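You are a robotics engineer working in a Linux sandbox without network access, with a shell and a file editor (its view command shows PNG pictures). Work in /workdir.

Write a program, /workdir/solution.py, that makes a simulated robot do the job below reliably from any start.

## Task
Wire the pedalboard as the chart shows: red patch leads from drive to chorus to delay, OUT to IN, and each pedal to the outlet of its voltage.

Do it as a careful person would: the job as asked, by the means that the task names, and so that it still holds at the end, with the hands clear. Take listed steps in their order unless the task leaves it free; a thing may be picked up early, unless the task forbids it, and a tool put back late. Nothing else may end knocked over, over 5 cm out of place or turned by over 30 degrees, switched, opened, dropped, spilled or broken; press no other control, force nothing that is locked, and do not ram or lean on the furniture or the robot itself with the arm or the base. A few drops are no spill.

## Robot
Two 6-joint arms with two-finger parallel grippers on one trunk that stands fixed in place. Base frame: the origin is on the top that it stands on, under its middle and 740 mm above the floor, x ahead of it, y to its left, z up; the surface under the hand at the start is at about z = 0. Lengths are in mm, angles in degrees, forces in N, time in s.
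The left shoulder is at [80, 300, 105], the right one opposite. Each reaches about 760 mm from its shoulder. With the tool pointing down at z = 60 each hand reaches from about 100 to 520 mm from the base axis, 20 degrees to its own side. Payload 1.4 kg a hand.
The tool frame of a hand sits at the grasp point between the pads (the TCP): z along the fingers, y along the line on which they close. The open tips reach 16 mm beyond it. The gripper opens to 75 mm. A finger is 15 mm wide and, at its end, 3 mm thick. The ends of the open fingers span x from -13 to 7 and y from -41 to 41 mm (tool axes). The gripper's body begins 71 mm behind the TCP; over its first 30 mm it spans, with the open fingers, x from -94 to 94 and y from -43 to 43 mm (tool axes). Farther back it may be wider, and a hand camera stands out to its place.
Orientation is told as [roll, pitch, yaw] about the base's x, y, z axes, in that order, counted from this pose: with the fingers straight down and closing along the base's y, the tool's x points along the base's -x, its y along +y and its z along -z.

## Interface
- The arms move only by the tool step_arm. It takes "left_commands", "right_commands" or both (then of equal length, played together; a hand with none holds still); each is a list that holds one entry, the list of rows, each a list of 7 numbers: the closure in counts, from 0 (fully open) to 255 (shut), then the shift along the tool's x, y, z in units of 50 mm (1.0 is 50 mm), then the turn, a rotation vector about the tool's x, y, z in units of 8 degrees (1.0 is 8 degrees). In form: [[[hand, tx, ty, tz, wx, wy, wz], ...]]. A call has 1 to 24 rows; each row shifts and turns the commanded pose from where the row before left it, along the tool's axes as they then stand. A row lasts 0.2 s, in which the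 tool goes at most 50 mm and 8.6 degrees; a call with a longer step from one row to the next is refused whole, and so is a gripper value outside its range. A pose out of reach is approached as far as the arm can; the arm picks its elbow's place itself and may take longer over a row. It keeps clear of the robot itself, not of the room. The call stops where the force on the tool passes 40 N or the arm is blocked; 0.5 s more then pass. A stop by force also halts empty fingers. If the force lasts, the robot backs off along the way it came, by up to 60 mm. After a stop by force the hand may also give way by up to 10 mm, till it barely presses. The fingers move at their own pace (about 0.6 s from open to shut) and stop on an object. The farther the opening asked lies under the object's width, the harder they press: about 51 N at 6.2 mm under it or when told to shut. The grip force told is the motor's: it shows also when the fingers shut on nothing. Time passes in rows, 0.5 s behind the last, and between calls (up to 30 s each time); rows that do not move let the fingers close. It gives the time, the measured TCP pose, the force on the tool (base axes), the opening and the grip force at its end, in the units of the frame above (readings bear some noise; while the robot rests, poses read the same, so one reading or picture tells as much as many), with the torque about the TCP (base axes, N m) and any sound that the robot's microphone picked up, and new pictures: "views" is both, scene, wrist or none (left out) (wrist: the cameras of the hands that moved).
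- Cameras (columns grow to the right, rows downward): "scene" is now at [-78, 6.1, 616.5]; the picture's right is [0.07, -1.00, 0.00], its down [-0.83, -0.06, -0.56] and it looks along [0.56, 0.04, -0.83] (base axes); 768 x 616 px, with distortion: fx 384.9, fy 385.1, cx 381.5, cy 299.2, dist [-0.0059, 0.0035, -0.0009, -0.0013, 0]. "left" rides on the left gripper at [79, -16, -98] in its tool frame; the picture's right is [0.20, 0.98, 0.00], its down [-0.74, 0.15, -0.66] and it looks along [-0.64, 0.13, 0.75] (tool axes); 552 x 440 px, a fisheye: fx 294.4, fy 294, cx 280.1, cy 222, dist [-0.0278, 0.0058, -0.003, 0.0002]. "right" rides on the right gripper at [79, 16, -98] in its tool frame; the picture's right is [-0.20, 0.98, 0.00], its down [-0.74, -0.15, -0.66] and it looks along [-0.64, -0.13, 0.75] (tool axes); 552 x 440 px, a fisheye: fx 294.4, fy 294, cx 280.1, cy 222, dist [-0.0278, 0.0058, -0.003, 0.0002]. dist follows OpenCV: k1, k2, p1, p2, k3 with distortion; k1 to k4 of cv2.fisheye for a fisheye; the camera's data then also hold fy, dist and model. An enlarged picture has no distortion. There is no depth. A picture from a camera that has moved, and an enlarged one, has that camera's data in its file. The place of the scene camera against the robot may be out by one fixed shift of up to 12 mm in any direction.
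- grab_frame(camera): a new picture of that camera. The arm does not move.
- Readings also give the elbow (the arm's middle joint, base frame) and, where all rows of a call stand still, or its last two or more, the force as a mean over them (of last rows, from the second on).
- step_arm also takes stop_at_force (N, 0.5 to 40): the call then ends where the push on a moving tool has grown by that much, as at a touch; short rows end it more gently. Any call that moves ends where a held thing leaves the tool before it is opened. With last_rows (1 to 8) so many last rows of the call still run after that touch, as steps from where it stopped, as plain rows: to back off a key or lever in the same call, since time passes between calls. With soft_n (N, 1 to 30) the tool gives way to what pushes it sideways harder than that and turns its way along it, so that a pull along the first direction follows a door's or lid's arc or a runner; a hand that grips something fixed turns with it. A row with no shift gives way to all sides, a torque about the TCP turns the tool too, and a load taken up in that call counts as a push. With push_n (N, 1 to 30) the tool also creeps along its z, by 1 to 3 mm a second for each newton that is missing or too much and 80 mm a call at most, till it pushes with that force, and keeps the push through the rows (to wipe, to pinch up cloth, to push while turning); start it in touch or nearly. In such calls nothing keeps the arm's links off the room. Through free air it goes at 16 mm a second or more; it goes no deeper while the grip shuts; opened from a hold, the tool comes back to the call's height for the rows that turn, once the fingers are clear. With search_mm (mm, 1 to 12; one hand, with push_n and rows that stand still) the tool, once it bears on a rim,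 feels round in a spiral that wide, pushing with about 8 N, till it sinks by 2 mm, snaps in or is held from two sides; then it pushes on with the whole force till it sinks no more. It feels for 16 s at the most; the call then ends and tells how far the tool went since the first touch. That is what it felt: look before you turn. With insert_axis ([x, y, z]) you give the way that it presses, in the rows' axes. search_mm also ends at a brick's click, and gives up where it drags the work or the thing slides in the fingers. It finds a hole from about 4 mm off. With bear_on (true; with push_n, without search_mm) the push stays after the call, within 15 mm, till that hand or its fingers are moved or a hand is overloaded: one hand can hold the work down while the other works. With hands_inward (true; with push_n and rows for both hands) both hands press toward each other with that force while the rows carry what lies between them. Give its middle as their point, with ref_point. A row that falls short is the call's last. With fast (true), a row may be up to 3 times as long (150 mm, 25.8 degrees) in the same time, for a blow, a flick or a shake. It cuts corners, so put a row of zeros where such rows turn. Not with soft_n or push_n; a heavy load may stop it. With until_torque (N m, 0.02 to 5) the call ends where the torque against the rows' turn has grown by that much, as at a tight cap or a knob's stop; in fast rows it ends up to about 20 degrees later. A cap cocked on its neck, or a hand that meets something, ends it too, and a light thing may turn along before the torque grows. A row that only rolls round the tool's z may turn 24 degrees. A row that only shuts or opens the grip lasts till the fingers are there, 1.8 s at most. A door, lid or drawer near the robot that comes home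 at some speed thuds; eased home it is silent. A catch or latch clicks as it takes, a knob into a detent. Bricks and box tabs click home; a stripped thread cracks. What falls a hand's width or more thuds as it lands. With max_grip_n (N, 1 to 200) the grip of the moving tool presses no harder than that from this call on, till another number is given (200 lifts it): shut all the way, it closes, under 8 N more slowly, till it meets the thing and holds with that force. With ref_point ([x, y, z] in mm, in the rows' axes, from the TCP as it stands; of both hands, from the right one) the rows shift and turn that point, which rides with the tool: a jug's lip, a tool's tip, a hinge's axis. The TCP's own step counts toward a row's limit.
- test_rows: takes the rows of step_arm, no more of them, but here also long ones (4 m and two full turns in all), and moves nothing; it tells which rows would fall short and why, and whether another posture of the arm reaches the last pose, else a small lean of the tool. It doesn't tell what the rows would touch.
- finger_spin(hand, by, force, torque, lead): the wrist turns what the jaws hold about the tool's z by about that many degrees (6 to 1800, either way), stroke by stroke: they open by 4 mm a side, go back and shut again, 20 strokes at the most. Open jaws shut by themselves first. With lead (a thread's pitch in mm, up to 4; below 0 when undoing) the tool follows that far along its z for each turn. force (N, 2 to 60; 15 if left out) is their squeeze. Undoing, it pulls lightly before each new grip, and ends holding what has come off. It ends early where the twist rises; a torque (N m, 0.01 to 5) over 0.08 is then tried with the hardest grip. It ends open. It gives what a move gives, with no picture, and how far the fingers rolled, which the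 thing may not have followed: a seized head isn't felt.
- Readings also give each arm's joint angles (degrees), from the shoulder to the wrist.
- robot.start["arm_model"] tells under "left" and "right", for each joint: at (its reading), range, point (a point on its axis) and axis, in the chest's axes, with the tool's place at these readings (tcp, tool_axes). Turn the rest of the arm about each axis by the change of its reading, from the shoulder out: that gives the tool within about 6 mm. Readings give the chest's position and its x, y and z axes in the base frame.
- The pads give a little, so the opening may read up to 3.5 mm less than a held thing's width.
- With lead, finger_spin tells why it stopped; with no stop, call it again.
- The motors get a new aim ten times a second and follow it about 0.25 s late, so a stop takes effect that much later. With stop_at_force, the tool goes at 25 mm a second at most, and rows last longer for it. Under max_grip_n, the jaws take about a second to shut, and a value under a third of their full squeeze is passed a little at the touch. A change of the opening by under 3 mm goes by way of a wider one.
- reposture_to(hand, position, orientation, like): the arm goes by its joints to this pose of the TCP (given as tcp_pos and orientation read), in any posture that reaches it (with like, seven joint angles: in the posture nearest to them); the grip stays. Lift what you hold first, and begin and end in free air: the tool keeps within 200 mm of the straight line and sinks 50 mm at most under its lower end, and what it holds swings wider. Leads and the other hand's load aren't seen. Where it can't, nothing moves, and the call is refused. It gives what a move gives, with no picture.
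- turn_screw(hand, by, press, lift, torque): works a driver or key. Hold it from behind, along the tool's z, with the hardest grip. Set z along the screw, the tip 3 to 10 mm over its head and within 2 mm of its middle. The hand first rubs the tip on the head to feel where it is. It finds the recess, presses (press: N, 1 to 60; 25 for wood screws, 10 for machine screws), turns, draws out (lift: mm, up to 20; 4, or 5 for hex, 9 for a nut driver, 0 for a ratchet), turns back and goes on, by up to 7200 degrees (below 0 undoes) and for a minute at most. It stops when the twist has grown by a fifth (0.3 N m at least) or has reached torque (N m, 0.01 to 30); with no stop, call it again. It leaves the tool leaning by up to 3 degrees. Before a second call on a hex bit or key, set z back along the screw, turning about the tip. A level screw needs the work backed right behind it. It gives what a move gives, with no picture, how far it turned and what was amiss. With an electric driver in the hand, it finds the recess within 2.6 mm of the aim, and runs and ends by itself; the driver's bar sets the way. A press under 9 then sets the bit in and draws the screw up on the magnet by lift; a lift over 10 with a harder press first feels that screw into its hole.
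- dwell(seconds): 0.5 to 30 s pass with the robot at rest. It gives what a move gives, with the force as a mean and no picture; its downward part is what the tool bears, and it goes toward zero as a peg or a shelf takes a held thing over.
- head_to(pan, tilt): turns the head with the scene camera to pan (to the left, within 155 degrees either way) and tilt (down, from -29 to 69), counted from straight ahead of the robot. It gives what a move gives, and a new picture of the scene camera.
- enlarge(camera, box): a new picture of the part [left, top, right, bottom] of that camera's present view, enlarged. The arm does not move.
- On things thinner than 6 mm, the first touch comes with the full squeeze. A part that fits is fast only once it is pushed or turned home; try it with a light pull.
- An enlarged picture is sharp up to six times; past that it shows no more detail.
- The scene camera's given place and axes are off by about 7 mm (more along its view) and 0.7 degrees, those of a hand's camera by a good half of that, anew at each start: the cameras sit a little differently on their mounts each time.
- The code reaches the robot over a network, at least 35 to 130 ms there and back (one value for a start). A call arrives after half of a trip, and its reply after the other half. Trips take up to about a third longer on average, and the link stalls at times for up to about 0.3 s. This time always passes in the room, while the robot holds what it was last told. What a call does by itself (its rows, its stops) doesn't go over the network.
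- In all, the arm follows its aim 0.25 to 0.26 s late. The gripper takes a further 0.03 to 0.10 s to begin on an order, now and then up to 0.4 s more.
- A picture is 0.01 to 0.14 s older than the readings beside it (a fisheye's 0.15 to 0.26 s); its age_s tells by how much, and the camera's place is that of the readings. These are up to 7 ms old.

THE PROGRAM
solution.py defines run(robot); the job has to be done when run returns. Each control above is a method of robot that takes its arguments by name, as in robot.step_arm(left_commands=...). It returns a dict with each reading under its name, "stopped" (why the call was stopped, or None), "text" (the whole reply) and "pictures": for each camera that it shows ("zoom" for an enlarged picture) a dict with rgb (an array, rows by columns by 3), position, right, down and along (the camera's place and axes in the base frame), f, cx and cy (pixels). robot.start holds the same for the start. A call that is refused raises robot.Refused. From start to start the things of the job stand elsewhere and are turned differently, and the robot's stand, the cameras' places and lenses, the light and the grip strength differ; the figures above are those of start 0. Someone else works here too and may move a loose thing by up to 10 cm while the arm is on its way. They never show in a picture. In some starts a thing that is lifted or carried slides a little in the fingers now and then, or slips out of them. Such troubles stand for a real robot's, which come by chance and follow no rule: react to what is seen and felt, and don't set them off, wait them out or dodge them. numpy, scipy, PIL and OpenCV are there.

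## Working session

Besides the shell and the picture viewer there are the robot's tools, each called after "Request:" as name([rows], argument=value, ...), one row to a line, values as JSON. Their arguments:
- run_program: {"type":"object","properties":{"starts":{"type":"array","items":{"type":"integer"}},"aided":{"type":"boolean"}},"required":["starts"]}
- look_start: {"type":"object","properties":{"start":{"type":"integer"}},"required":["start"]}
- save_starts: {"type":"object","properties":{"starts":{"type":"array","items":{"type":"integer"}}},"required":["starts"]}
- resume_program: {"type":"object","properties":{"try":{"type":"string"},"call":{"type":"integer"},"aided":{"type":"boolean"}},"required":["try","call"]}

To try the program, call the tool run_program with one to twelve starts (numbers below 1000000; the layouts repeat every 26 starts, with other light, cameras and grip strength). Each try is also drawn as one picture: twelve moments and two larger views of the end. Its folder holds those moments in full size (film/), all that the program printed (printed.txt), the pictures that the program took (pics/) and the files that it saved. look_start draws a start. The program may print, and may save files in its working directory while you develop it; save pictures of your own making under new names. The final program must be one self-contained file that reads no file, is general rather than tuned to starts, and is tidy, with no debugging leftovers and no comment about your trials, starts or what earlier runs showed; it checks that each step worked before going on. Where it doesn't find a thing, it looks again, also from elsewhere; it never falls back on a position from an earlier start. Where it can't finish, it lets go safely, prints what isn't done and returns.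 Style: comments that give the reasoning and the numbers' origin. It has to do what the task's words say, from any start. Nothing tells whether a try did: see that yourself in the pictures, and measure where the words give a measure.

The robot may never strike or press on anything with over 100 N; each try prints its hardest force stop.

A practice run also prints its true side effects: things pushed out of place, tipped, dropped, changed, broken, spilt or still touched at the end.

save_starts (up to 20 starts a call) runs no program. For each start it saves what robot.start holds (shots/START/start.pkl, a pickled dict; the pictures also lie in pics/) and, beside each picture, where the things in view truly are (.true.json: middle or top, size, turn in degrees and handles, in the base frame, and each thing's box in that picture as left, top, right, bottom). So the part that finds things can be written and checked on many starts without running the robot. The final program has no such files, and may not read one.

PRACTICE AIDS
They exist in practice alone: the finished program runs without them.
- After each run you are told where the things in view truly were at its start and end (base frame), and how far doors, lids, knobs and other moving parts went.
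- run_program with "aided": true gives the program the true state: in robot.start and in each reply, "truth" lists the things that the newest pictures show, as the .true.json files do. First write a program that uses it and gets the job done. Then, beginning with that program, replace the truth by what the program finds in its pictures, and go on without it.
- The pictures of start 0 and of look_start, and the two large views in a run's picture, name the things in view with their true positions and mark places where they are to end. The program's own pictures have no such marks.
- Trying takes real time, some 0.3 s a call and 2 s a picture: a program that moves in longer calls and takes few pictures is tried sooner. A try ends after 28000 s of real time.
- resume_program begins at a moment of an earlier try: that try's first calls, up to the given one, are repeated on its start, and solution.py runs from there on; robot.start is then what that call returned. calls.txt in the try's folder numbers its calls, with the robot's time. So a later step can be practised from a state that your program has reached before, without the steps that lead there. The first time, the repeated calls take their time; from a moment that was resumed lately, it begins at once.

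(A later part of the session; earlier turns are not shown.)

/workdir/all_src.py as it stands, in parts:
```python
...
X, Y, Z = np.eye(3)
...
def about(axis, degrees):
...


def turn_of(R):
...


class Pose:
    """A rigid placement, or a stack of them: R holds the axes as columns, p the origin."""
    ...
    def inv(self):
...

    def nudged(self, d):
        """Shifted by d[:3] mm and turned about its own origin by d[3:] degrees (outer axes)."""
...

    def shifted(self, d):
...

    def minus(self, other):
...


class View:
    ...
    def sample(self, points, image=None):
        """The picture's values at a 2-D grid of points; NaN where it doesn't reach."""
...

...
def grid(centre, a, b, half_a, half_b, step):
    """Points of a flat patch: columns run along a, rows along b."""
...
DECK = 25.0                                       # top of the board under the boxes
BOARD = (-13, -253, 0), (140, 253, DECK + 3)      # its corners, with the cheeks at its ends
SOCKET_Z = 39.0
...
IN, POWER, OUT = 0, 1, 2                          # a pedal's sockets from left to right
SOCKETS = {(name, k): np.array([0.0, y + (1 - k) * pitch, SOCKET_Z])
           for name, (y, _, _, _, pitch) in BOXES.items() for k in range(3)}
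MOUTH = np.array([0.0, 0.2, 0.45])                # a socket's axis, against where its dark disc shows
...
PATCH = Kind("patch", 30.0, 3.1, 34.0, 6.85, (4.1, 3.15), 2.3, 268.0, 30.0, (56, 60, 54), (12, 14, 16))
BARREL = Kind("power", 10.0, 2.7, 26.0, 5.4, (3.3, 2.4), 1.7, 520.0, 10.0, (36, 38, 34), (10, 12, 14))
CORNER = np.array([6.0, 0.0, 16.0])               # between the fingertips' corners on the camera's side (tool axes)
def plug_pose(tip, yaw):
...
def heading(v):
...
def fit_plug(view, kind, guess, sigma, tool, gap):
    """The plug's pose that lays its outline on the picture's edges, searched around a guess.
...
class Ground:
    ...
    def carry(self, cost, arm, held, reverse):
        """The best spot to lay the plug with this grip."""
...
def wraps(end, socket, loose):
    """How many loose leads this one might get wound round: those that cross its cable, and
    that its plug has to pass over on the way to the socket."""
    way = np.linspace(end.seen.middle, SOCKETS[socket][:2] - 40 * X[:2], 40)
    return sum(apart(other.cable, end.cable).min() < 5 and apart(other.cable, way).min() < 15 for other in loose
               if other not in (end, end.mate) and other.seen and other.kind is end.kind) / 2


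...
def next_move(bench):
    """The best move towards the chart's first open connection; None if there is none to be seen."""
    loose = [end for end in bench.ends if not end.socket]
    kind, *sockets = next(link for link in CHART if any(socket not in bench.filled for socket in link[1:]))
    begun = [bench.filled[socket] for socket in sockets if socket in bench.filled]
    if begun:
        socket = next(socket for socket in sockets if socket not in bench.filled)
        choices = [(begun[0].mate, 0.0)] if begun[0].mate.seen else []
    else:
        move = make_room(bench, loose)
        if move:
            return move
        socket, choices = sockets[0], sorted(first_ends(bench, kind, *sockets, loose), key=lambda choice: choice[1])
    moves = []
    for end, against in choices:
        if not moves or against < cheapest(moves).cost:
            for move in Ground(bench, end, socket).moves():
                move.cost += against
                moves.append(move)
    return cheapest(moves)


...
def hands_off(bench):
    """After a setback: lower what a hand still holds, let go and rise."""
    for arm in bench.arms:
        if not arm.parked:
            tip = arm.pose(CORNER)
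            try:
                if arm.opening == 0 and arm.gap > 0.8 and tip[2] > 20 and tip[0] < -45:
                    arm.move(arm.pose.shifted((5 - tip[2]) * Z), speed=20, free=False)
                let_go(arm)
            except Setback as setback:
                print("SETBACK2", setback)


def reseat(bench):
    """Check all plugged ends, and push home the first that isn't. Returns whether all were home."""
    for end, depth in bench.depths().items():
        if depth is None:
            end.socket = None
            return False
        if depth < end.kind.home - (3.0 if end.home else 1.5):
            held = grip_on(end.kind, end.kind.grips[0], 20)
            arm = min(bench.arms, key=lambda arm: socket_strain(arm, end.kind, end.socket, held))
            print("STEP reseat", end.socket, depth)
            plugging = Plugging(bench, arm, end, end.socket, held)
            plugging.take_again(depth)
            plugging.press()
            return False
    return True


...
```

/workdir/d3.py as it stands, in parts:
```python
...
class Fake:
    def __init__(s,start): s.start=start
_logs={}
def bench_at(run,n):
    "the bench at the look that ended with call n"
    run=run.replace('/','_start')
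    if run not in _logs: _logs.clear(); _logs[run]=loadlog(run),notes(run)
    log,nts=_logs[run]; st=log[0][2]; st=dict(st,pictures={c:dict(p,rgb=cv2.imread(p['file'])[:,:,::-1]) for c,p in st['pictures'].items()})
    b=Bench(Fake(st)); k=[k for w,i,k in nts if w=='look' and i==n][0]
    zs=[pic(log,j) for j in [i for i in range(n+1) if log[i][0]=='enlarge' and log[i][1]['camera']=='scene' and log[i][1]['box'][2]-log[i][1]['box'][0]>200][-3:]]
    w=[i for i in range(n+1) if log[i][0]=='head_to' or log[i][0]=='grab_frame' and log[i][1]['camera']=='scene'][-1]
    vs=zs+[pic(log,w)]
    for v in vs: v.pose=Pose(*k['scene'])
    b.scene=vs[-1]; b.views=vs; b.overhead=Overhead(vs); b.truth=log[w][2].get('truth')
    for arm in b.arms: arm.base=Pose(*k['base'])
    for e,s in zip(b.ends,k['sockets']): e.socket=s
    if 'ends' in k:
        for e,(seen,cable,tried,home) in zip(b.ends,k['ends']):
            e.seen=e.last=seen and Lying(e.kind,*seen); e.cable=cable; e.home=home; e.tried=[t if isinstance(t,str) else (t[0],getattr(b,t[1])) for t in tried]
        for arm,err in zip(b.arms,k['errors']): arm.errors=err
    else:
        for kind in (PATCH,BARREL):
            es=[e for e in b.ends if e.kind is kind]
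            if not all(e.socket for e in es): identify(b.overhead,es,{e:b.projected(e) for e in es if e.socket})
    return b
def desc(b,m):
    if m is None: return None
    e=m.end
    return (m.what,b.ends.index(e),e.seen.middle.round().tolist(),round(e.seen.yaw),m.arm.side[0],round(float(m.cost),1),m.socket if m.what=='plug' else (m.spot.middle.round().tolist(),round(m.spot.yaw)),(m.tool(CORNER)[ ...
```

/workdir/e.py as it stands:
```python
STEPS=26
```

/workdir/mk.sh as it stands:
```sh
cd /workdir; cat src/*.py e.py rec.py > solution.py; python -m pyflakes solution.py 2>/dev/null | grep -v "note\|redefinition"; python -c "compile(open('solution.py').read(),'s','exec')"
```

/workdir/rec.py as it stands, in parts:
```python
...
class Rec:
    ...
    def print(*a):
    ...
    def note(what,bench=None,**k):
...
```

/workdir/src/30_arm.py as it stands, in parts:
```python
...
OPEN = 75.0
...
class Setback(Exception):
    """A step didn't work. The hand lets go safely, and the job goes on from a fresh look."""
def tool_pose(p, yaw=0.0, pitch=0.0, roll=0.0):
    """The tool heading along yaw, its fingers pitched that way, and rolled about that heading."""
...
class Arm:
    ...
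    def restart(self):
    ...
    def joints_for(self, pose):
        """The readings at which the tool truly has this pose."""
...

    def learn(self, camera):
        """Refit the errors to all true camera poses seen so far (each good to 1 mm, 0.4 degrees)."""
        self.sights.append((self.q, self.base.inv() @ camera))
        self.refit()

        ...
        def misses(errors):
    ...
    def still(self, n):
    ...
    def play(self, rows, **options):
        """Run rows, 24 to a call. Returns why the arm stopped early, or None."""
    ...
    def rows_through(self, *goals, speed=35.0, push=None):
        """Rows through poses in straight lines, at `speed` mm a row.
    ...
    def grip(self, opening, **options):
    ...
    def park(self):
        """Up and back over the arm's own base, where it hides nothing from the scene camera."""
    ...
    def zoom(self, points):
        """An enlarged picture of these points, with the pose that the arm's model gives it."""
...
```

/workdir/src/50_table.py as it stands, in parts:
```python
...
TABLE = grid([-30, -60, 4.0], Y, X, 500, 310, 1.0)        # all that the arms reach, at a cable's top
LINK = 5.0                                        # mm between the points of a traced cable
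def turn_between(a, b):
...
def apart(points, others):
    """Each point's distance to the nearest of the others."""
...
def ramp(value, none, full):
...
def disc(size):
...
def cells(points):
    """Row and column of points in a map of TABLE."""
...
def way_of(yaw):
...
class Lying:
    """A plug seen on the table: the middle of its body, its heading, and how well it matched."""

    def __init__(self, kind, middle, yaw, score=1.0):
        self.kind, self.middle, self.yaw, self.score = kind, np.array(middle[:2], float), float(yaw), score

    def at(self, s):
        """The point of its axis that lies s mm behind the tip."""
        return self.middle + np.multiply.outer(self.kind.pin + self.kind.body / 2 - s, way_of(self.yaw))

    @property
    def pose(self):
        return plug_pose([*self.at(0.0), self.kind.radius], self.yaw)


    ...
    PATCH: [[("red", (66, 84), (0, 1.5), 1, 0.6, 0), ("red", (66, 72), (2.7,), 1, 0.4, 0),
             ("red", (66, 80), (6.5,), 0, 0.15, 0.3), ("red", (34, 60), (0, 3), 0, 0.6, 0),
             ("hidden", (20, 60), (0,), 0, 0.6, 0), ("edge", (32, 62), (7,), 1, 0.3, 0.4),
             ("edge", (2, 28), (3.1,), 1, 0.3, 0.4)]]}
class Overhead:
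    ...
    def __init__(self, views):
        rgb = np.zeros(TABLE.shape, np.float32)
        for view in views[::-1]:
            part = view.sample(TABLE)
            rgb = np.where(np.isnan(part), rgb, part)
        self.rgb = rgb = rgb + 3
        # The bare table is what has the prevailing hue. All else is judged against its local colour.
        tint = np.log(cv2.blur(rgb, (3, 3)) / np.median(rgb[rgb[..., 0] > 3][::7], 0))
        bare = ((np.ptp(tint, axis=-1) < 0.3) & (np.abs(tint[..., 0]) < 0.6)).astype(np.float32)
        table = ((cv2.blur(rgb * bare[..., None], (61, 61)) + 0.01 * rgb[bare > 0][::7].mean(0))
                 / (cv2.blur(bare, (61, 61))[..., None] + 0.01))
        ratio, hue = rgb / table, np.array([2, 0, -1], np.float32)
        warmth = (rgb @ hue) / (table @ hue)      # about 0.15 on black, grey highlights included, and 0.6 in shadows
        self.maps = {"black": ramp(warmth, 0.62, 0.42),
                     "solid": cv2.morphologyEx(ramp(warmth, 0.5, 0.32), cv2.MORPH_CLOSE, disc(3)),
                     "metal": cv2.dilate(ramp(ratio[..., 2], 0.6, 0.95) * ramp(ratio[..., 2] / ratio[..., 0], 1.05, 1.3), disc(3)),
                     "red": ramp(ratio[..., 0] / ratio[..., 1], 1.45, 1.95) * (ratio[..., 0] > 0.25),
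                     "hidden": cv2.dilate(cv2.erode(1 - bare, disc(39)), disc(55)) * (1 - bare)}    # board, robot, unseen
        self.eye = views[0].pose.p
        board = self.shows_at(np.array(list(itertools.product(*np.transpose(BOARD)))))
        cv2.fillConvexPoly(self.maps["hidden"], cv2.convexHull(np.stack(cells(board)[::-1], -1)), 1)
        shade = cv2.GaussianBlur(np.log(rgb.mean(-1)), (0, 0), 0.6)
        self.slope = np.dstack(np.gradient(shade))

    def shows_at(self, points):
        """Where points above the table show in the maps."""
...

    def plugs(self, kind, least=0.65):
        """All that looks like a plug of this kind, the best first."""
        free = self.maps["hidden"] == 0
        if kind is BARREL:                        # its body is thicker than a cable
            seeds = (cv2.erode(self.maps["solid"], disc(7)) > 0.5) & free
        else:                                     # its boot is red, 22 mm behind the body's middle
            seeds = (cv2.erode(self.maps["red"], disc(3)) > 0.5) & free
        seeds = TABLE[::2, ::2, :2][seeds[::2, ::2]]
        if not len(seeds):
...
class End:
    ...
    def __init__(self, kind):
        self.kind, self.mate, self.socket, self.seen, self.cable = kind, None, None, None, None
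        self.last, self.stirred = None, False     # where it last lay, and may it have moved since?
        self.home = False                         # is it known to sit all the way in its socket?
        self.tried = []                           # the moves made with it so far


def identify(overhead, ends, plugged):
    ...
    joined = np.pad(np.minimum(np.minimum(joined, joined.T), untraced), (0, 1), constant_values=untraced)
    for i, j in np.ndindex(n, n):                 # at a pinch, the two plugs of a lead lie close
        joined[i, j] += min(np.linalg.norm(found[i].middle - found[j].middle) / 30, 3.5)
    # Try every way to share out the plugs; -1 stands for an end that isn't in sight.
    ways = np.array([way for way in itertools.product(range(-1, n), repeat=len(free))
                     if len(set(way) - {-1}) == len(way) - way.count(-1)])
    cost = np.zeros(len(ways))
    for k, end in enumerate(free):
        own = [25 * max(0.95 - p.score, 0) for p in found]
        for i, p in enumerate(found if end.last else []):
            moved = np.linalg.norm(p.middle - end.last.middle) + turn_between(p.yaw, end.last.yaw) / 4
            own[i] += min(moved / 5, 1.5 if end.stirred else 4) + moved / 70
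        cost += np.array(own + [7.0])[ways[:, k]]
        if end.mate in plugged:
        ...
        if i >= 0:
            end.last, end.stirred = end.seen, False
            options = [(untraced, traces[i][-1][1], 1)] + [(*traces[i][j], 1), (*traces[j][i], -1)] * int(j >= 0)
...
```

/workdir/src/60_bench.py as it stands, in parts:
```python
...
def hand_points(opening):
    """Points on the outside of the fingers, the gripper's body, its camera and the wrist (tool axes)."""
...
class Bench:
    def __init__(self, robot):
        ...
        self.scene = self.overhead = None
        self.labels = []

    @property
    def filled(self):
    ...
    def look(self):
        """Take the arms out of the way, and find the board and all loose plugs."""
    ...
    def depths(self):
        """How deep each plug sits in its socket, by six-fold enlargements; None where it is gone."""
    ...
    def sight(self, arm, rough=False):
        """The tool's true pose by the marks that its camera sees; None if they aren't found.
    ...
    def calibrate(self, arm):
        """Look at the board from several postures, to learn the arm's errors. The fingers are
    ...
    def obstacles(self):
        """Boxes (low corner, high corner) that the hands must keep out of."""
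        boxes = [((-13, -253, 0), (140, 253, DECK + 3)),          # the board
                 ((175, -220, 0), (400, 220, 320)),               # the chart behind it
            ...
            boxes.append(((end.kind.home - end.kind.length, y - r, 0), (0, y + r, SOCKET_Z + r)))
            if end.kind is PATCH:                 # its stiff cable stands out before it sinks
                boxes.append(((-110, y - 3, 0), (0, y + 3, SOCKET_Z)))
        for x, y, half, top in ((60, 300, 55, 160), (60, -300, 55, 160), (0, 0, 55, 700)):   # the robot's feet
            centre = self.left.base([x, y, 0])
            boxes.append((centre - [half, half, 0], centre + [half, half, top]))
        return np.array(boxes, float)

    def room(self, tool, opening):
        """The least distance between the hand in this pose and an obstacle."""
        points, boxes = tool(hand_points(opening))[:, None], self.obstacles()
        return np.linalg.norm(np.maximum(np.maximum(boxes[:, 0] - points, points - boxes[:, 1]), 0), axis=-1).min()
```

```bash
cd /workdir && sed -n '/^\[195 /,/^\[286 /p' runs/015_start52/out.txt | grep -v "sight\|fit\|look"; grep -h -A3 "entered" runs/015_*/out.txt | grep "entered" | awk '{print $4,$5}' | tr -d '[' | awk '{printf "%s ",$1}'
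```

```text
[195 307s] STEP plug 4 [ -43.2 -153.3] 86 right cost 2.5 ('supply', 2) ('pitch', 20, '')
[198 317s]    down [-1.7 -2.7  0.5 -0.5  0.3 -0. ] [ 1.3 -0.4  6.3]
[200 320s]    gap 9.6
[202 323s]    tip [-25.8   3.3  44.    0.1   0.3   0.7] [4.7 4.3 1.6] 9.6
[205 325s]    tip [-18.3   1.5  -0.3   0.1   0.3  -0.3] [0.1 0.2 1.4] 9.6
[206 327s]    before [-4.2  0.3  1.6]
[207 329s]    entered [2.4 0.4 1. ]
[210 331s]    tip [-13.6   0.9   2.    0.4  -0.6   0.4] [ 5.4  1.4 -0.1] 9.5
[211 333s]    before [-3.8  0.   1.1]
[212 334s]    entered [ 2.8 -0.6  1.3]
[215 336s]    tip [-15.3   0.   -0.1   0.6   0.5  -0.5] [ 5.3  2.  -0.6] 9.6
[216 338s]    before [-4.2 -0.6  0.4]
[217 340s]    entered [ 2.8 -0.9  0.6]
[222 350s] SETBACK the power plug doesn't enter its socket
[229 356s] STEP plug 5 [ -88.  -137.1] 82 right cost 2.7 ('supply', 2) ('pitch', 20, '')
[232 366s]    down [-1.8 -3.3  0.3 -0.4  0.6  0.2] [ 0.1 -0.8  6.6]
[234 369s]    gap 9.7
[236 372s]    tip [-26.8   1.1  44.7   0.1   0.1   0.7] [3.6 4.8 1.8] 9.7
[239 374s]    tip [-20.4  -1.6   0.5  -0.2   0.6  -0.1] [-1.5  0.5  1.6] 9.7
[240 376s]    before [-6.3 -1.6 -0.6]
[241 378s]    entered [1.5 0.3 1.8]
[244 379s]    tip [-13.    2.2   2.5   0.7  -2.4   0.4] [4.4 2.5 0.2] 9.7
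[245 381s]    before [-3.6  0.4 -0. ]
[246 383s]    entered [ 1.7 -0.5  1.7]
[249 385s]    tip [-14.5   2.4   1.8   0.7  -1.8  -0.5] [5.7 2.8 0.2] 9.7
[250 387s]    before [-2.9  0.8  1.5]
[251 388s]    entered [ 1.4 -0.5  2. ]
[256 399s] SETBACK the power plug doesn't enter its socket
[263 404s] STEP plug 9 [ 222.1 -316.6] 21 right cost 5.1 ('supply', 2) ('pitch', 30, '')
[266 414s]    down [-0.  -3.7  2.6 -0.1 -0.3 -0.5] [1.7 0.6 1.8]
[268 416s]    gap 9.5
[270 421s]    tip [-26.2  -0.6  46.5   0.1   0.1   0.3] [-2.2 -4.2 -2.5] 9.5
[273 423s]    tip [-21.8   0.3  -4.2  -0.2   2.6   0.4] [-1.3  1.1  3.4] 9.5
[274 426s]    before [-5.8 -0.4 -2.5]
[275 427s]    before [-2.8  0.2  3.9]
[276 429s]    before [-4.7 -1.5 -1.4]
[277 431s]    entered [ 3.2 -0.3  0.5]
[278 433s]    pushed 10 [11.7 -0.4  1.3] [-18.1  -3.4  -0.2] snap None
11.1 9.4 9.7 8.2 2.4 2.8 2.8 1.5 1.7 1.4 3.2 7. 8.9 8.9 9.2 3.8 6.7 8.8 5.6 6.5 2.8 3.4 5.3 7.6 6.4 1.5 2.3 9.7 3.7 8.5 6.6 5.8 6.9 4.4 4.3 4. 4.3 4.6 3.7 4.7 8.9 8.8 9.4 4.2 4.8 3.5 8.1 3.3 10. 10.5 9.5 8. 5.1 5.5 
```

```bash
cd /workdir && cat > src/70_hand.py <<'E'
# ---------------------------------------------------------------------------------------------
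# What a hand does with a plug or a cable
# ---------------------------------------------------------------------------------------------
HOVER = 24.0                                      # fingertips over the table for a close look: 10 above a plug
CARRY = 70.0                                      # a carried plug's height: the fingers clear plugged ones by 17
LIFT = 50.0                                       # the least by which an arm must be able to rise from a grip
FLEX = 0.3                                        # mm that the readings run ahead for each newton of push
FINGER = 22.5                                     # a finger leaning 20 degrees meets a box this far ahead of CORNER


def fingers_at(point, yaw, pitch):
    """The tool's pose with its fingertips' corners at this point."""
    return tool_pose(point, yaw, pitch) @ Pose(p=-CORNER)


def grip_on(kind, s, pitch, reverse=False):
    """A lying plug's pose in tool axes, with the fingertips on the table s mm behind its tip."""
    return fingers_at(np.zeros(3), 180 * reverse, pitch).inv() @ plug_pose([s, 0, kind.radius], 0)


def opening_for(radius):
    return 2 * radius + 10                        # 5 mm a side: twice the error after a close look


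def raised(pose, z):
    return Pose(pose.R, pose.p * [1, 1, 0] + z * Z)


def above(arm, tool, z):
    """The pose raised to this height, or as far as the arm reaches there."""
    return next((raised(tool, h) for h in np.arange(z, tool.p[2], -10) if arm.slack(raised(tool, h)) > 1), tool)


def go(arm, *goals, **options):
    """A move through free air."""
    stopped = arm.move(*goals, **options)
    if stopped:
        raise Setback(f"the {arm.side} arm was stopped ({stopped})")
    miss = goals[-1].minus(arm.pose)
    if np.linalg.norm(miss[:3]) > 20 or np.linalg.norm(miss[3:]) > 8:
        arm.restart()
        raise Setback(f"the {arm.side} arm fell short")


def come_over(arm, tool):
    """Bring the empty hand to just above a pose, from well above the knobs."""
    go(arm, above(arm, tool, 125), tool.shifted(HOVER * Z), speed=45, rest=2)


def check_hold(arm, radius):
    """The pads give, so the opening reads up to 3 mm under the width of what they hold."""
    if not max(0.3, 2 * radius - 3.2) < arm.gap < 2 * radius + 0.5:
        raise Setback(f"the {arm.side} hand holds {arm.gap:.1f} mm instead of {2 * radius:.1f}")


def close_look(arm, kind, guess, sigma):
    """The plug's pose in an enlarged picture of the hand camera."""
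    view = arm.zoom(guess([0 * X, -kind.length * X]))
    plug, strength = fit_plug(view, kind, guess, sigma, arm.pose, arm.gap)
    print("   fit", round(strength, 2), guess.R.T @ (plug(-kind.back * X) - guess(-kind.back * X)), guess.R.T @ plug.minus(guess)[3:])
    note("fit", view=view.pose, kind=kind.name, guess=guess, plug=plug, tool=arm.pose, gap=arm.gap, sigma=sigma)
    if strength < 0.3:
        raise Setback(f"the {kind.name} plug isn't where it should be")
    return plug


def find_cable(arm, kind, tool):
    """How far to the side of the fingertips' place a cable lies. Red and black are both dark in
    green; the best line of a cable's width counts, the nearer the better."""
    centre, step, r = tool(CORNER) + kind.cable_radius * Z, 0.4, kind.cable_radius
    view = arm.zoom(centre + np.outer([-20, 20], tool.R[:, 1]))
    offsets, best = np.arange(-40, 41) * step, (0.35, None)
    for angle in range(-24, 25, 8):
        aside = about(Z, angle) @ tool.R[:, 1]
        green = np.nan_to_num(view.sample(grid(centre, aside, np.cross(Z, aside), 16, 7, step))[..., 1])
        dark = ramp(green / (np.percentile(green, 80) + 1), 0.75, 0.45).mean(0)
        band = np.convolve(dark, np.abs(offsets) < r, "same") * step / (2 * r)
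        flanks = np.interp(offsets + np.array([[-2 * r - 1], [2 * r + 1]]), offsets, band)
        score = band - 0.3 * flanks.sum(0) - (offsets / 22) ** 2 - (angle / 80) ** 2
        if score.max() > best[0]:
            best = score.max(), offsets[score.argmax()] * aside
    print("   cable at", best)
    if best[1] is None:
        raise Setback(f"the {kind.name} cable isn't where it should be")
    return best[1]


def let_go(arm):
    """Open just enough and rise straight up."""
    arm.grip(min(arm.gap + 9, OPEN) if arm.opening == 0 else arm.opening)
    tool = arm.pose
    arm.move(above(arm, tool, tool.p[2] + 20), above(arm, tool, max(tool.p[2] + 25, 120)), speed=30, rest=0)


def pick(arm, end, held, height):
    """Take a lying plug, so that it has the pose `held` in tool axes, and lift it to a height."""
    kind = end.kind
    arm.opening = opening_for(kind.radius)
    come_over(arm, end.seen.pose @ held.inv())
    plug = close_look(arm, kind, end.seen.pose, [5, 5, 2.5, 2, 6])
    middle = plug(-(kind.pin + kind.body / 2) * X)
    lying = Lying(kind, middle, heading(plug.R[:, 0]))
    tool = lying.pose.shifted((middle[2] - kind.radius) * Z) @ held.inv()
    end.stirred = end.mate.stirred = True
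    # Aim 1 mm into the table: the soft joints then rest the fingertips on it with a few newtons.
    go(arm, tool.shifted(HOVER * Z), tool.shifted(-Z), speed=12, free=False)
    print("   down", arm.pose.minus(tool), arm.force)
    arm.grip(0)
    check_hold(arm, kind.radius)
    # Near the board it may lie under the deck or a plugged plug, so draw it out low first.
    x, y = lying.at(np.array([0, kind.length])).T
    out = tool.shifted([-max(0, x.max() + 48) * (np.abs(y).min() < BOARD[1][1] and x.min() < 0), 0, 5])
    go(arm, tool.shifted(3 * Z), out, above(arm, out, tool.p[2] + height), speed=22, rest=0)
    print("   gap", arm.gap)
    check_hold(arm, kind.radius)


def lay(arm, end, held, spot, via=()):
    """Put the held plug down at a spot, without a drop."""
    tool = spot.pose @ held.inv()
    go(arm, *[plug @ held.inv() for plug in via], tool.shifted(LIFT * Z), speed=30, rest=0)
    check_hold(arm, end.kind.radius)
    end.places.append(spot)
    arm.move(tool.shifted(10 * Z), tool, speed=15, free=False)
    let_go(arm)


def tow(arm, end, tool, goal):
    """Pinch a lead's cable and draw it low over the table, so that the plug follows from under
    whatever lies on it. 15 mm clears other cables and plugs."""
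    arm.opening = opening_for(end.kind.cable_radius)
    come_over(arm, tool)
    tool = tool.shifted(find_cable(arm, end.kind, tool))
    end.stirred = end.mate.stirred = True
    go(arm, tool.shifted(HOVER * Z), tool.shifted(-1.5 * Z), speed=12, free=False)
    arm.grip(0)
    print("   cable", arm.gap, arm.pose.minus(tool), arm.force)
    check_hold(arm, end.kind.cable_radius)
    go(arm, tool.shifted(15 * Z), goal.shifted(15 * Z), goal.shifted(3 * Z), speed=16, free=False)
    print("   towed", arm.gap, arm.pose.minus(goal), arm.force)
    let_go(arm)


class Plugging:
    """A plug in the hand on its way into a socket, steered by the hand camera."""

    def __init__(self, bench, arm, end, socket, held):
        self.bench, self.arm, self.end, self.socket, self.held = bench, arm, end, socket, held
        self.kind, self.mouth = end.kind, Pose(p=SOCKETS[socket] + MOUTH)
        self.error = np.zeros(6)                  # the plug's true pose against the arm's model of it

    def tool_at(self, depth, aside=np.zeros(3)):
        return self.mouth.shifted(depth * X + aside).nudged(-self.error) @ self.held.inv()

    def felt(self):
        """The tip's place against the socket's mouth, by the readings."""
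        return (self.arm.pose @ self.held).p + self.error[:3] - self.mouth.p

    def seen(self, learn=False):
        """The same by the camera, which also brings the error up to date."""
        arm, tool = self.arm, self.bench.sight(self.arm)
        if tool is None:
            raise Setback("the hand camera doesn't find the board where it was")
        if learn and np.linalg.norm(tool.p - arm.pose.p) < 8:
            arm.learn(tool @ arm.mount)
        self.error = (tool @ self.held).minus(arm.pose @ self.held)
        print("   tip", (tool @ self.held).minus(self.mouth), arm.force, arm.gap)
        return self.felt()

    def pushing(self, depth, force, speed, aside=np.zeros(3)):
        return self.arm.rows_through(self.tool_at(depth + FLEX * force, aside), speed=speed, push=(force * X, self.held.p))

    def look_at_grip(self):
        """See how the plug really sits in the fingers."""
        arm = self.arm
        check_hold(arm, self.kind.radius)
        self.held = arm.pose.inv() @ close_look(arm, self.kind, arm.pose @ self.held, [3.5, 0.8, 2, 4, 1.5])
        if -self.held.inv()(CORNER)[0] < self.kind.home + FINGER:
            raise Setback("the grip is too near the tip for the plug to go home")

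    def approach(self, via, height):
        """Come down before the socket, once the board is seen to be still in its place."""
        go(self.arm, *[plug @ self.held.inv() for plug in via], self.tool_at(-28, (height - SOCKET_Z) * Z), speed=30, rest=2)
        check_hold(self.arm, self.kind.radius)
        self.seen()
        go(self.arm, self.tool_at(-18), rest=2)

    def enter(self):
        """Set the tip in. With 2 N behind it, its chamfer finds the hole from 2.5 mm off; if it
        hasn't clearly, it is rubbed round a small circle with 5 N."""
        arm = self.arm
        for _ in range(3):
            self.look_at_grip()
            self.seen(learn=True)
            aside = np.zeros(3)
            for _ in range(3):
                go(arm, self.tool_at(-13, aside), self.tool_at(-4, aside), speed=6)
                miss = self.felt() * [0, 1, 1]
                print("   before", self.felt())
                if np.linalg.norm(miss) < 2.0:
                    break
                aside -= 0.8 * miss               # the same approach ends the same way, so aim off
            arm.play(self.pushing(3.5, 2, 3) + arm.still(2))
            print("   entered", self.felt())
            if self.felt()[0] > 3:
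                return
            arm.play([row for way in (-Z, Y, Z, -Y, -Z, 0 * Z) for row in self.pushing(4, 5, 1.5, 1.5 * way)] + arm.still(1))
            print("   rubbed", self.felt())
            if self.felt()[0] > 3 + 5 * FLEX:
                return
            go(arm, self.tool_at(-18), speed=8, rest=2, free=False)
        raise Setback(f"the {self.kind.name} plug doesn't enter its socket")

    def press(self):
        """Push till the plug snaps home. The aim sweeps ahead at a steady force, which keeps the
        wrist from bending and jamming the pin. Over 16 N the board would slide."""
        arm, kind, depth = self.arm, self.kind, self.felt()[0]
        self.end.socket, self.end.seen, self.end.home = self.socket, None, False
        for force in kind.forces:
            stopped = arm.play(self.pushing(depth - 1, force, 4) + self.pushing(kind.home + 1, force, 2.2) + arm.still(1))
            heard = arm.heard
            print("   pushed", force, self.felt(), arm.force, arm.heard, stopped)
            arm.play(self.pushing(min(self.felt()[0] - FLEX * force, kind.home), 0, 4) + arm.still(1))
            if "snap" in heard + arm.heard:
                self.end.home = True
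                break
            depth = self.seen()[0]
            if depth > kind.home - 0.7:
                self.end.home = True
                break
            if depth < 2:
                self.end.socket = None
                go(arm, self.tool_at(-18), speed=8, free=False)
                raise Setback(f"the {kind.name} plug stands on the rim")
        let_go(arm)

    def take_again(self, depth):
        """Take hold of a plug that sits part of the way in its socket."""
        arm = self.arm
        arm.opening = opening_for(self.kind.radius)
        come_over(arm, self.tool_at(depth))
        self.seen()
        plug = close_look(arm, self.kind, self.tool_at(depth) @ self.held, [4, 1, 1, 2, 2])
        tool = plug @ self.held.inv()
        go(arm, tool.shifted(HOVER * Z), tool, speed=12)
        arm.grip(0)
        check_hold(arm, self.kind.radius)


E
cat > src/80_plan.py <<'E'
# ---------------------------------------------------------------------------------------------
# Weighing moves. Costs are in rough units of risk: 0 is a clean move, 4 is as bad as a move more.
# ---------------------------------------------------------------------------------------------
NEVER = 1000.0
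TABLE_X, TABLE_Y = TABLE[..., 0], TABLE[..., 1]


def leeway(arm, tool):
    """Degrees left to the arm's nearest joint limit, at a pose and on rising from it."""
    return np.minimum(arm.slack(tool), arm.slack(tool.shifted(LIFT * Z)))


def strain(arm, tool):
    """What a pose costs an arm: nothing well within its joints' ranges, NEVER at their ends."""
    slack = leeway(arm, tool)
    return np.where(slack < 4, NEVER, 2 * ramp(slack, 15, 0))


def socket_strain(arm, kind, socket, held):
    tool = Pose(p=SOCKETS[socket]) @ held.inv()
    return max(strain(arm, tool.shifted([x, 0, CARRY - SOCKET_Z - LIFT])) for x in (kind.home + 4, -28))


def paint(image, points, width, value):
    cv2.polylines(image, [np.stack(cells(points)[::-1], -1)], False, value, int(width))


def distances(taken):
    """From each cell to the nearest taken one; below zero within them."""
    inside, outside = (cv2.distanceTransform(m.astype(np.uint8), cv2.DIST_L2, 3) for m in (taken, ~taken))
    return outside - inside


class Move:
    """Something an arm could do with a loose end: "plug" it in, "carry" it to a spot, or "tow" it.
    tools: where the hand takes hold, and where it lets go."""

    def __init__(self, cost, what, end, arm, tools, **details):
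        self.what, self.end, self.arm, self.tools = what, end, arm, tools
        self.cost = float(cost) + 1.5 * end.tried.count(what)      # don't go on with what doesn't help
        self.__dict__.update(details)


class Ground:
    """The table as it matters to one loose end: what else lies there, and what can be done with it.

    socket: where it is to go next, if anywhere. reserved: a map of where it must not lie."""

    def __init__(self, bench, end, socket=None, reserved=False):
        self.bench, self.end, self.kind, self.socket = bench, end, end.kind, socket
        self.grip = grip_on(end.kind, end.kind.grips[0], 20)
        self.takers = [arm for arm in bench.arms if socket and any(
            socket_strain(arm, end.kind, socket, grip_on(end.kind, end.kind.grips[0], pitch)) < NEVER
            for pitch in (20, 30))] or bench.arms
        maps = bench.overhead.maps
        self.things = (np.maximum(maps["solid"], maps["red"]) > 0.5).astype(np.uint8)
        for other in bench.ends:
            if other.socket:                      # the map shows raised cables out of their place
                paint(self.things, SOCKETS[other.socket] - [0 * X, 1.5 * other.kind.length * X], 5, 1)
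            elif other.seen:
                paint(self.things, other.seen.at(np.array([4, other.kind.back - 4])), 2 * other.kind.radius, 1)
        self.all = distances(self.things > 0)
        self.others = self.without((end, 130))
        # Besides, a plug is hard to take within 45 mm of the board or where it can't be seen.
        self.barred = (maps["hidden"] > 0) | reserved | ((TABLE_X > -30) & (np.abs(TABLE_Y) < 268))
        self.barred |= (TABLE_X < bench.left.base.p[0] + 90) | (TABLE_Y < -520)

    def without(self, *parts):
        """The map of things without some plugs, each with a length of its cable, and their shadows."""
        things = self.things.copy()
        for end, length in parts:
            if end.seen and not end.socket:
                paint(things, end.seen.at(np.array([2, end.kind.length - 4])), 2 * end.kind.radius + 6, 0)
                paint(things, end.cable[:int(length / LINK)], 2 * end.kind.cable_radius + 5, 0)
        return cv2.morphologyEx(things, cv2.MORPH_OPEN, disc(3)) > 0

    def awkward(self, free, plugs):
        """How hard a stack of lying plugs would be to take for the socket, given a map of free distances."""
        room = free[cells(plugs.at(np.linspace(0, self.kind.length, 5)[:, None]))].min(0)
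        tool = plugs.pose @ self.grip.inv()
        slack = np.max([leeway(arm, tool) for arm in self.takers], 0)
        return (np.maximum(0, 28 - room) / 4 + (9 if self.socket else 3) * ramp(slack, 30, 0) ** 2
                + 6 * ramp(self.bench.elbow_room(tool), 15, 0))

    def crowding(self, s, reverse):
        """What it costs that other things lie where the fingers come down, or across the plug."""
        plug, r = self.end.seen, self.kind.radius
        along, aside = np.meshgrid(s + (1 if reverse else -1) * np.arange(-3, 15.0), np.arange(r + 4, r + 11))
        under = max(self.others[cells(plug.at(along) + side * aside[..., None] * way_of(plug.yaw + 90))].mean()
                    for side in (-1, 1))
        along, aside = np.meshgrid(np.arange(4, self.kind.length), [-r - 5, r + 5])
        across = self.others[cells(plug.at(along) + aside[..., None] * way_of(plug.yaw + 90))].any(1).all()
        return 16 * under + 3 * across

    def missed(self, point):
        """What it costs to take hold where that has failed before."""
        return 4 * sum(np.linalg.norm(point - miss) < 15 for miss in self.bench.misses)

    def grips(self):
        """The ways to take the plug: cost, arm, its pose in tool axes, and whether it can go into
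        a socket when held so."""
        kind, plug = self.kind, self.end.seen
        for reverse, pitch in itertools.product((False, True), (20, 30, 8)):
            options = []
            for s in kind.grips:
                s -= 14 * reverse                 # the pads reach about that far ahead of their corners
                held = grip_on(kind, s, pitch, reverse)
                room = self.bench.room(plug.pose @ held.inv(), opening_for(kind.radius))
                options.append((self.crowding(s, reverse) + self.missed(plug.at(s)) + 0.2 * len(options)
                                + max(0, 5 - room) / 2 + NEVER * (room < 0.5), held))
            cost, held = min(options, key=lambda option: option[0])
            for arm in self.bench.arms:
                total = cost + abs(pitch - 20) / 12 + strain(arm, plug.pose @ held.inv()) + 20 * max(0, 0.75 - plug.score)
                if total < NEVER:
                    yield total, arm, held, pitch >= 20 and not reverse

    def reach_of_cable(self, points, length):
        """The cost of drawing a point of the lead to these places, with that much cable to its mate."""
        mate = self.end.mate
        if not mate.socket:
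            return 0.0
        span = np.linalg.norm(points - SOCKETS[mate.socket][:2] - (self.kind.home - self.kind.length) * X[:2], axis=-1)
        return 50 * np.maximum(0, (span + 20) / length - 0.8)

    def carries(self, cost, arm, held):
        """The best spots to lay the plug with this grip."""
        kind, plug = self.kind, self.end.seen
        spots = np.array(list(itertools.product(range(-70, -300, -15), range(-440, 300, 15), range(-100, 101, 20))), float)
        middles, yaws = spots[:, :2], spots[:, 2]
        laid, swing = Lying(kind, middles, yaws), (plug.yaw - yaws + 180) % 360 - 180
        sprung = Lying(kind, middles, yaws + np.clip(0.4 * swing, -40, 40))       # let go, the cable turns it back
        free = distances(self.others | self.barred)
        total = (np.maximum(self.awkward(free, laid), self.awkward(free, sprung))
                 + np.linalg.norm(middles - plug.middle, axis=1) / 150 + np.abs(swing) / 70
                 + self.reach_of_cable(laid.at(kind.length), kind.cable) + strain(arm, laid.pose @ held.inv()))
        for k in np.argsort(total)[:30]:
            spot = Lying(kind, middles[k], yaws[k])
            tools = [plug.pose @ held.inv(), spot.pose @ held.inv()]
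            if total[k] < NEVER and self.bench.room(tools[1], opening_for(kind.radius)) > 8:
                yield Move(cost + 3 + total[k], "carry", self.end, arm, tools, held=held, spot=spot)

    def tows(self, with_mate=False):
        """The best ways to tow the plug by its cable. Like a trailer, the piece from the pinch to
        the plug swings into line with the pull: tan(a / 2) shrinks by e for each of its lengths."""
        end, kind, line = self.end, self.kind, self.end.cable
        free = distances(self.without((end, kind.cable), *[(end.mate, 0)] * with_mate) | self.barred)
        ways, lengths = (a.ravel() for a in np.meshgrid(np.arange(0, 360, 15.0), np.arange(30, 240, 25.0)))
        pulls, options = lengths[:, None] * way_of(ways), []

        def trail(plug, pinch, arc):
            rod = pinch - plug.middle
            askew = (heading(rod) - ways + 180) % 360 - 180
            swing = np.degrees(2 * np.arctan(np.tan(np.radians(askew / 2)) * np.exp(-lengths / np.linalg.norm(rod)))) - askew
            taut = (np.abs(askew) < 80) & (np.linalg.norm(rod) > 0.7 * (arc + kind.body / 2 + 10))
            middles = np.where(taut[:, None], pinch + pulls - np.linalg.norm(rod) * way_of(heading(rod) + swing), plug.middle)
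            return taut, Lying(kind, middles, plug.yaw + swing * taut), swing

        for i in range(4, len(line) - 3, 2):
            pinch, yaw, rest = line[i], heading(line[i - 2] - line[i + 2]), kind.cable - i * LINK
            if self.all[cells(pinch)] > 1 or self.bench.overhead.maps["hidden"][cells(pinch)]:
                continue
            fingers = pinch + np.array([-10, 10])[:, None] * way_of(yaw + 90)
            taut, plugs, swing = trail(end.seen, pinch, i * LINK)
            cost = (self.awkward(free, plugs) + lengths / 150 + np.abs(swing) / 40 + i * LINK / 300 + NEVER * ~taut
                    + self.reach_of_cable(pinch + pulls, rest) + self.missed(pinch)
                    + 1.5 * max(0, 7 - self.all[cells(fingers)].min())            # a neighbour could be caught
                    + (max(0, 120 - rest) / 8 if end.mate.socket else 0))         # there it hangs in the air
            if with_mate:
                mates = trail(end.mate.seen, pinch, rest)[1]
                cost += self.awkward(free, mates) + np.maximum(0, 30 - np.linalg.norm(mates.middle - plugs.middle, axis=1)) / 2
            for arm, way in itertools.product(self.bench.arms, (yaw, yaw + 180)):
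                first = strain(arm, fingers_at([*pinch, 0], way, 5))
                if first < NEVER:
                    total = cost + first + strain(arm, fingers_at(np.c_[pinch + pulls, 0 * ways], way + swing, 5))
                    options += [(total[k], arm, pinch, way, pulls[k], swing[k], plugs.middle[k], plugs.yaw[k])
                                for k in np.argsort(total)[:10] if total[k] < NEVER]
        for cost, arm, pinch, yaw, pull, swing, *spot in sorted(options, key=lambda option: option[0])[:250]:
            tools = [fingers_at([*(pinch + t * pull), 0], yaw + t * swing, 5) for t in np.linspace(0, 1, 5)]
            if all(self.bench.room(tool, opening_for(kind.cable_radius)) > 4 for tool in tools):
                yield Move(3.5 + cost, "tow", end, arm, tools, spot=Lying(kind, *spot))

    def all_carries(self):
        best = {}
        for cost, arm, held, _ in sorted(self.grips(), key=lambda grip: grip[0]):
            best.setdefault((arm, held.R[0, 0] > 0), (cost, arm, held))
        return [move for grip in best.values() for move in itertools.islice(self.carries(*grip), 3)]

    def moves(self):
        """All that is worth weighing for this end."""
        moves = []
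        for cost, arm, held, forward in self.grips() if self.socket else []:
            cost += socket_strain(arm, self.kind, self.socket, held) if forward else NEVER
            if cost < NEVER:
                moves.append(Move(cost, "plug", self.end, arm, [self.end.seen.pose @ held.inv()], held=held, socket=self.socket))
        moves = [move for move in moves if move.arm.clears(move.tools)]
        if not any(move.cost < 3.5 for move in moves):
            moves += self.all_carries() + list(itertools.islice(self.tows(), 8))
        return moves


E
cat > src/90_job.py <<'E'
# ---------------------------------------------------------------------------------------------
# The job
# ---------------------------------------------------------------------------------------------
# The chart: patch leads from OUT to IN; the supply's outlets are 12 V, 18 V and 9 V from the left,
# and drive, chorus and delay take 9 V, 12 V and 18 V. The red leads come first, as the power
# leads will lie across them. Of these the longest run leads, so that no fixed cable takes up its
# slack. Each connection begins at its right socket, which leaves the other plug free on the left.
CHART = [(PATCH, ("delay", IN), ("chorus", OUT)), (PATCH, ("chorus", IN), ("drive", OUT)),
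         (BARREL, ("supply", 2), ("drive", POWER)), (BARREL, ("supply", 0), ("chorus", POWER)),
         (BARREL, ("supply", 1), ("delay", POWER))]
PATCH_ZONE = (TABLE_Y > -40) & (TABLE_X < 0)      # where the red leads are handled, and end as loops


def in_the_way(end):
    return end.seen is not None and end.kind is BARREL and PATCH_ZONE[cells(end.seen.middle + 8 * Y[:2])]


def caught(bench, end):
    """Does the end's cable run over or under the board?"""
    return end.seen is not None and bench.overhead.board[cells(end.cable)].sum() > 1


def best_of(moves):
    """The cheapest move that keeps the arm clear of the robot itself."""
    return next((move for move in sorted(moves, key=lambda move: move.cost) if move.arm.clears(move.tools)), None)


def make_room(bench, loose):
    """A move that gets a power plug out of where a red loop is going to cover it, or its cable
    off the supply's outlets. None if there is no need."""
    for end in sorted((end for end in loose if end.kind is BARREL and end.seen), key=lambda end: end.seen.middle[1]):
        if len(end.tried + end.mate.tried) < 4:
            moves = []
            if caught(bench, end) and end.seen.middle[0] > 0:
                moves = [move for e in (end, end.mate) if e.seen and e.seen.middle[0] > 0
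                         for move in Ground(bench, e, None, PATCH_ZONE).all_carries()]
            elif in_the_way(end):
                ground = Ground(bench, end, None, PATCH_ZONE)
                moves = list(itertools.islice(ground.tows(in_the_way(end.mate)), 8))
                if not any(move.cost < 14 for move in moves):
                    moves += ground.all_carries()
            move = best_of(moves)
            if move:
                return move
    return None


def wraps(end, socket, loose):
    """How many loose leads this one might get wound round: those that cross its cable, and
    that its plug has to pass over on the way to the socket."""
    way = np.linspace(end.seen.middle, SOCKETS[socket][:2] - 40 * X[:2], 40)
    return sum(apart(other.cable, end.cable).min() < 5 and apart(other.cable, way).min() < 15 for other in loose
               if other not in (end, end.mate) and other.seen and other.kind is end.kind) / 2


def against(bench, end, socket, other_socket):
    """What speaks against beginning a connection with this end."""
    plug, mate = end.seen, end.mate.seen or end.seen
    if end.kind is PATCH:                         # the right plug of the lead that lies farther right
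        left = (mate.middle - plug.middle) @ way_of(plug.yaw + 90) < 0
        return 8 * left + (plug.middle + mate.middle) @ [0.02, 0.05] + 4 * (end.mate.seen is None)
    loose = [other for other in bench.ends if not other.socket]
    return (np.linalg.norm(mate.middle - SOCKETS[other_socket][:2]) / 150 + 3 * wraps(end, socket, loose)
            + np.linalg.norm(plug.middle - SOCKETS[socket][:2]) / 300 + 4 * (end.mate.seen is None))


def next_move(bench):
    """The best move towards the chart's first open connection; None if there is none to be seen."""
    filled, loose = bench.filled, [end for end in bench.ends if not end.socket]
    links = [link for link in CHART if not all(socket in filled for socket in link[1:])]
    for kind, *sockets in links:
        for begun, socket in (sockets, sockets[::-1]):
            if begun in filled:
                end = filled[begun].mate
                return best_of(Ground(bench, end, socket).moves()) if end.seen else None
    # A lead that is caught on the board may have little slack to give, so it gets the shortest run.
    ends = [end for end in loose if end.kind is BARREL and caught(bench, end) and end.seen.middle[0] < 0]
    if ends and not filled:
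        kind, *sockets = CHART[-1]
    else:
        kind, *sockets = links[0]
        move = make_room(bench, loose) if kind is PATCH else None
        if move:
            return move
        ends = [end for end in loose if end.kind is kind and end.seen]
    moves = []
    for doubt, end in sorted(((against(bench, end, *sockets), end) for end in ends), key=lambda choice: choice[0]):
        if not any(move.cost < doubt for move in moves):
            for move in Ground(bench, end, sockets[0]).moves():
                move.cost += doubt
                moves.append(move)
    return best_of(moves)


def perform(bench, move):
    end, arm, plug = move.end, move.arm, move.end.seen
    end.tried.append(move.what)
    print("STEP", move.what, bench.ends.index(end), end.seen.middle, round(end.seen.yaw), arm.side, "cost", round(move.cost, 1),
          move.socket if move.what == "plug" else (move.spot.middle.round().tolist(), round(move.spot.yaw)),
          (move.tools[0](CORNER)[:2].round().tolist(), move.tools[-1](CORNER)[:2].round().tolist()) if move.what == "tow" else
          ("pitch", round(np.degrees(np.arcsin(move.held.R[2, 0]))), "rev" * bool(move.held.R[0, 0] > 0)))
    # A plug from beside the board goes round the corner rather than drag its cable over the boxes.
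    via, height = [plug_pose([-50, plug.middle[1], CARRY], plug.yaw)] if plug.middle[0] > -20 else [], CARRY
    if move.what == "plug" and end.kind is PATCH and not end.mate.socket:
        # The stiff red lead moves as a U. Drawn in low from the left, its other plug lags on that side.
        height = SOCKET_Z + 10
        via = [plug_pose([min(plug.middle[0] + 30, -90), SOCKETS[move.socket][1] + 100, 30], 0)]
    bench.misses.append(move.tools[0](CORNER)[:2])
    if move.what == "tow":
        tow(arm, end, move.tools[0], move.tools[-1])
        end.places.append(move.spot)
        bench.misses.pop()
        return
    pick(arm, end, move.held, 25 if height < CARRY else CARRY - end.kind.radius)
    try:
        if move.what == "carry":
            lay(arm, end, move.held, move.spot, via)
        else:
            plugging = Plugging(bench, arm, end, move.socket, move.held)
            plugging.approach(via, height)
            plugging.enter()
            plugging.press()
    except Setback:
        if arm.opening == 0 and arm.gap > 3 and not end.socket:   # lay it where it is easy to take again
            end.seen = plug
            spot = next((carry.spot for carry in Ground(bench, end, move.__dict__.get("socket")).carries(0, arm, move.held)), plug)
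            back = (arm.pose @ move.held).shifted(-20 * X)
            lay(arm, end, move.held, spot, [back, raised(back, CARRY)])
        raise
    bench.misses.pop()


def hands_off(bench):
    """After a setback: lower what a hand still holds, let go and rise."""
    for arm in bench.arms:
        if not arm.parked:
            tip = arm.pose(CORNER)
            try:
                if arm.opening == 0 and arm.gap > 0.3 and tip[2] > 20 and tip[0] < -45:
                    arm.move(arm.pose.shifted((5 - tip[2]) * Z), speed=20, free=False)
                let_go(arm)
            except Setback as setback:
                print("SETBACK2", setback)


def reseat(bench):
    """Check all plugged ends, and push home the first that isn't. Returns whether all were home."""
    for end, depth in bench.depths().items():
        if depth is None:
            end.socket = None
            return False
        if depth < end.kind.home - (3.0 if end.home else 1.5):
            held = grip_on(end.kind, end.kind.grips[0], 20)
            arm = min(bench.arms, key=lambda arm: socket_strain(arm, end.kind, end.socket, held))
            print("STEP reseat", end.socket, depth)
            plugging = Plugging(bench, arm, end, end.socket, held)
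            plugging.take_again(depth)
            plugging.press()
            return False
    return True


def run(robot):
    bench = Bench(robot)
    bench.look()
    for arm in bench.arms:
        bench.calibrate(arm)
        arm.park()
    for _ in range(STEPS):
        note("look", bench=bench)
        if len(bench.filled) >= ENOUGH and all(end.socket for end in bench.ends[:4]):
            break
        try:
            if all(end.socket for end in bench.ends) or not all(end.home for end in bench.filled.values()):
                if reseat(bench):
                    for end in bench.filled.values():
                        end.home = True
                    if len(bench.filled) == len(bench.ends):
                        print("DONE")
                        break
            else:
                move = next_move(bench)
                if move is None:
                    print("STUCK")
                    break
                perform(bench, move)
        except Setback as setback:
            print("SETBACK", setback)
            hands_off(bench)
        bench.look()
    note("look", bench=bench)
E
python - <<'E'
p='src/50_table.py'; s=open(p).read()
s=s.replace('''    """A plug seen on the table: the middle of its body, its heading, and how well it matched."""''','''    """A plug on the table, or a stack of them: the middle of its body, its heading, and how well it matched."""''')
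s=s.replace("kind, np.array(middle[:2], float), float(yaw), score","kind, np.array(middle, float)[..., :2], yaw, score")
s=s.replace("self.middle + np.multiply.outer(self.kind.pin + self.kind.body / 2 - s, way_of(self.yaw))","self.middle + (self.kind.pin + self.kind.body / 2 - np.asarray(s))[..., None] * way_of(self.yaw)")
s=s.replace("plug_pose([*self.at(0.0), self.kind.radius], self.yaw)","plug_pose(self.at(0) @ [X, Y] + self.kind.radius * Z, self.yaw)")
s=s.replace('''        board = self.shows_at(np.array(list(itertools.product(*np.transpose(BOARD)))))
        cv2.fillConvexPoly(self.maps["hidden"], cv2.convexHull(np.stack(cells(board)[::-1], -1)), 1)
''','''        corners = self.shows_at(np.array(list(itertools.product(*np.transpose(BOARD)))))
        self.board = cv2.fillConvexPoly(0 * bare, cv2.convexHull(np.stack(cells(corners)[::-1], -1)), 1) > 0
        self.maps["hidden"][self.board] = 1
''')
s=s.replace('''("red", (34, 60), (0, 3), 0, 0.6, 0),
''','''("red", (4, 60), (0, 3), 0, 1, 0), ("solid", (34, 60), (0, 3), 0, 0.6, 0),
''')
s=s.replace("least=0.65","least=0.5")
s=s.replace("self.last, self.stirred = None, False     # where it last lay, and may it have moved since?","self.places, self.stirred = [], False     # where it lay or should have got to; has it been touched since?")
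s=s.replace('''        own = [25 * max(0.95 - p.score, 0) for p in found]
        for i, p in enumerate(found if end.last else []):
            moved = np.linalg.norm(p.middle - end.last.middle) + turn_between(p.yaw, end.last.yaw) / 4
''','''        own = [20 * max(0.88 - p.score, 0) for p in found]
        for i, p in enumerate(found if end.places else []):
            moved = min(np.linalg.norm(p.middle - q.middle) + turn_between(p.yaw, q.yaw) / 4 for q in end.places)
''')
s=s.replace("cost += np.array(own + [7.0])","cost += np.array(own + [9.0])")
s=s.replace("end.last, end.stirred = end.seen, False","end.places, end.stirred = [end.seen], False")
open(p,'w').write(s)
p='src/60_bench.py'; s=open(p).read()
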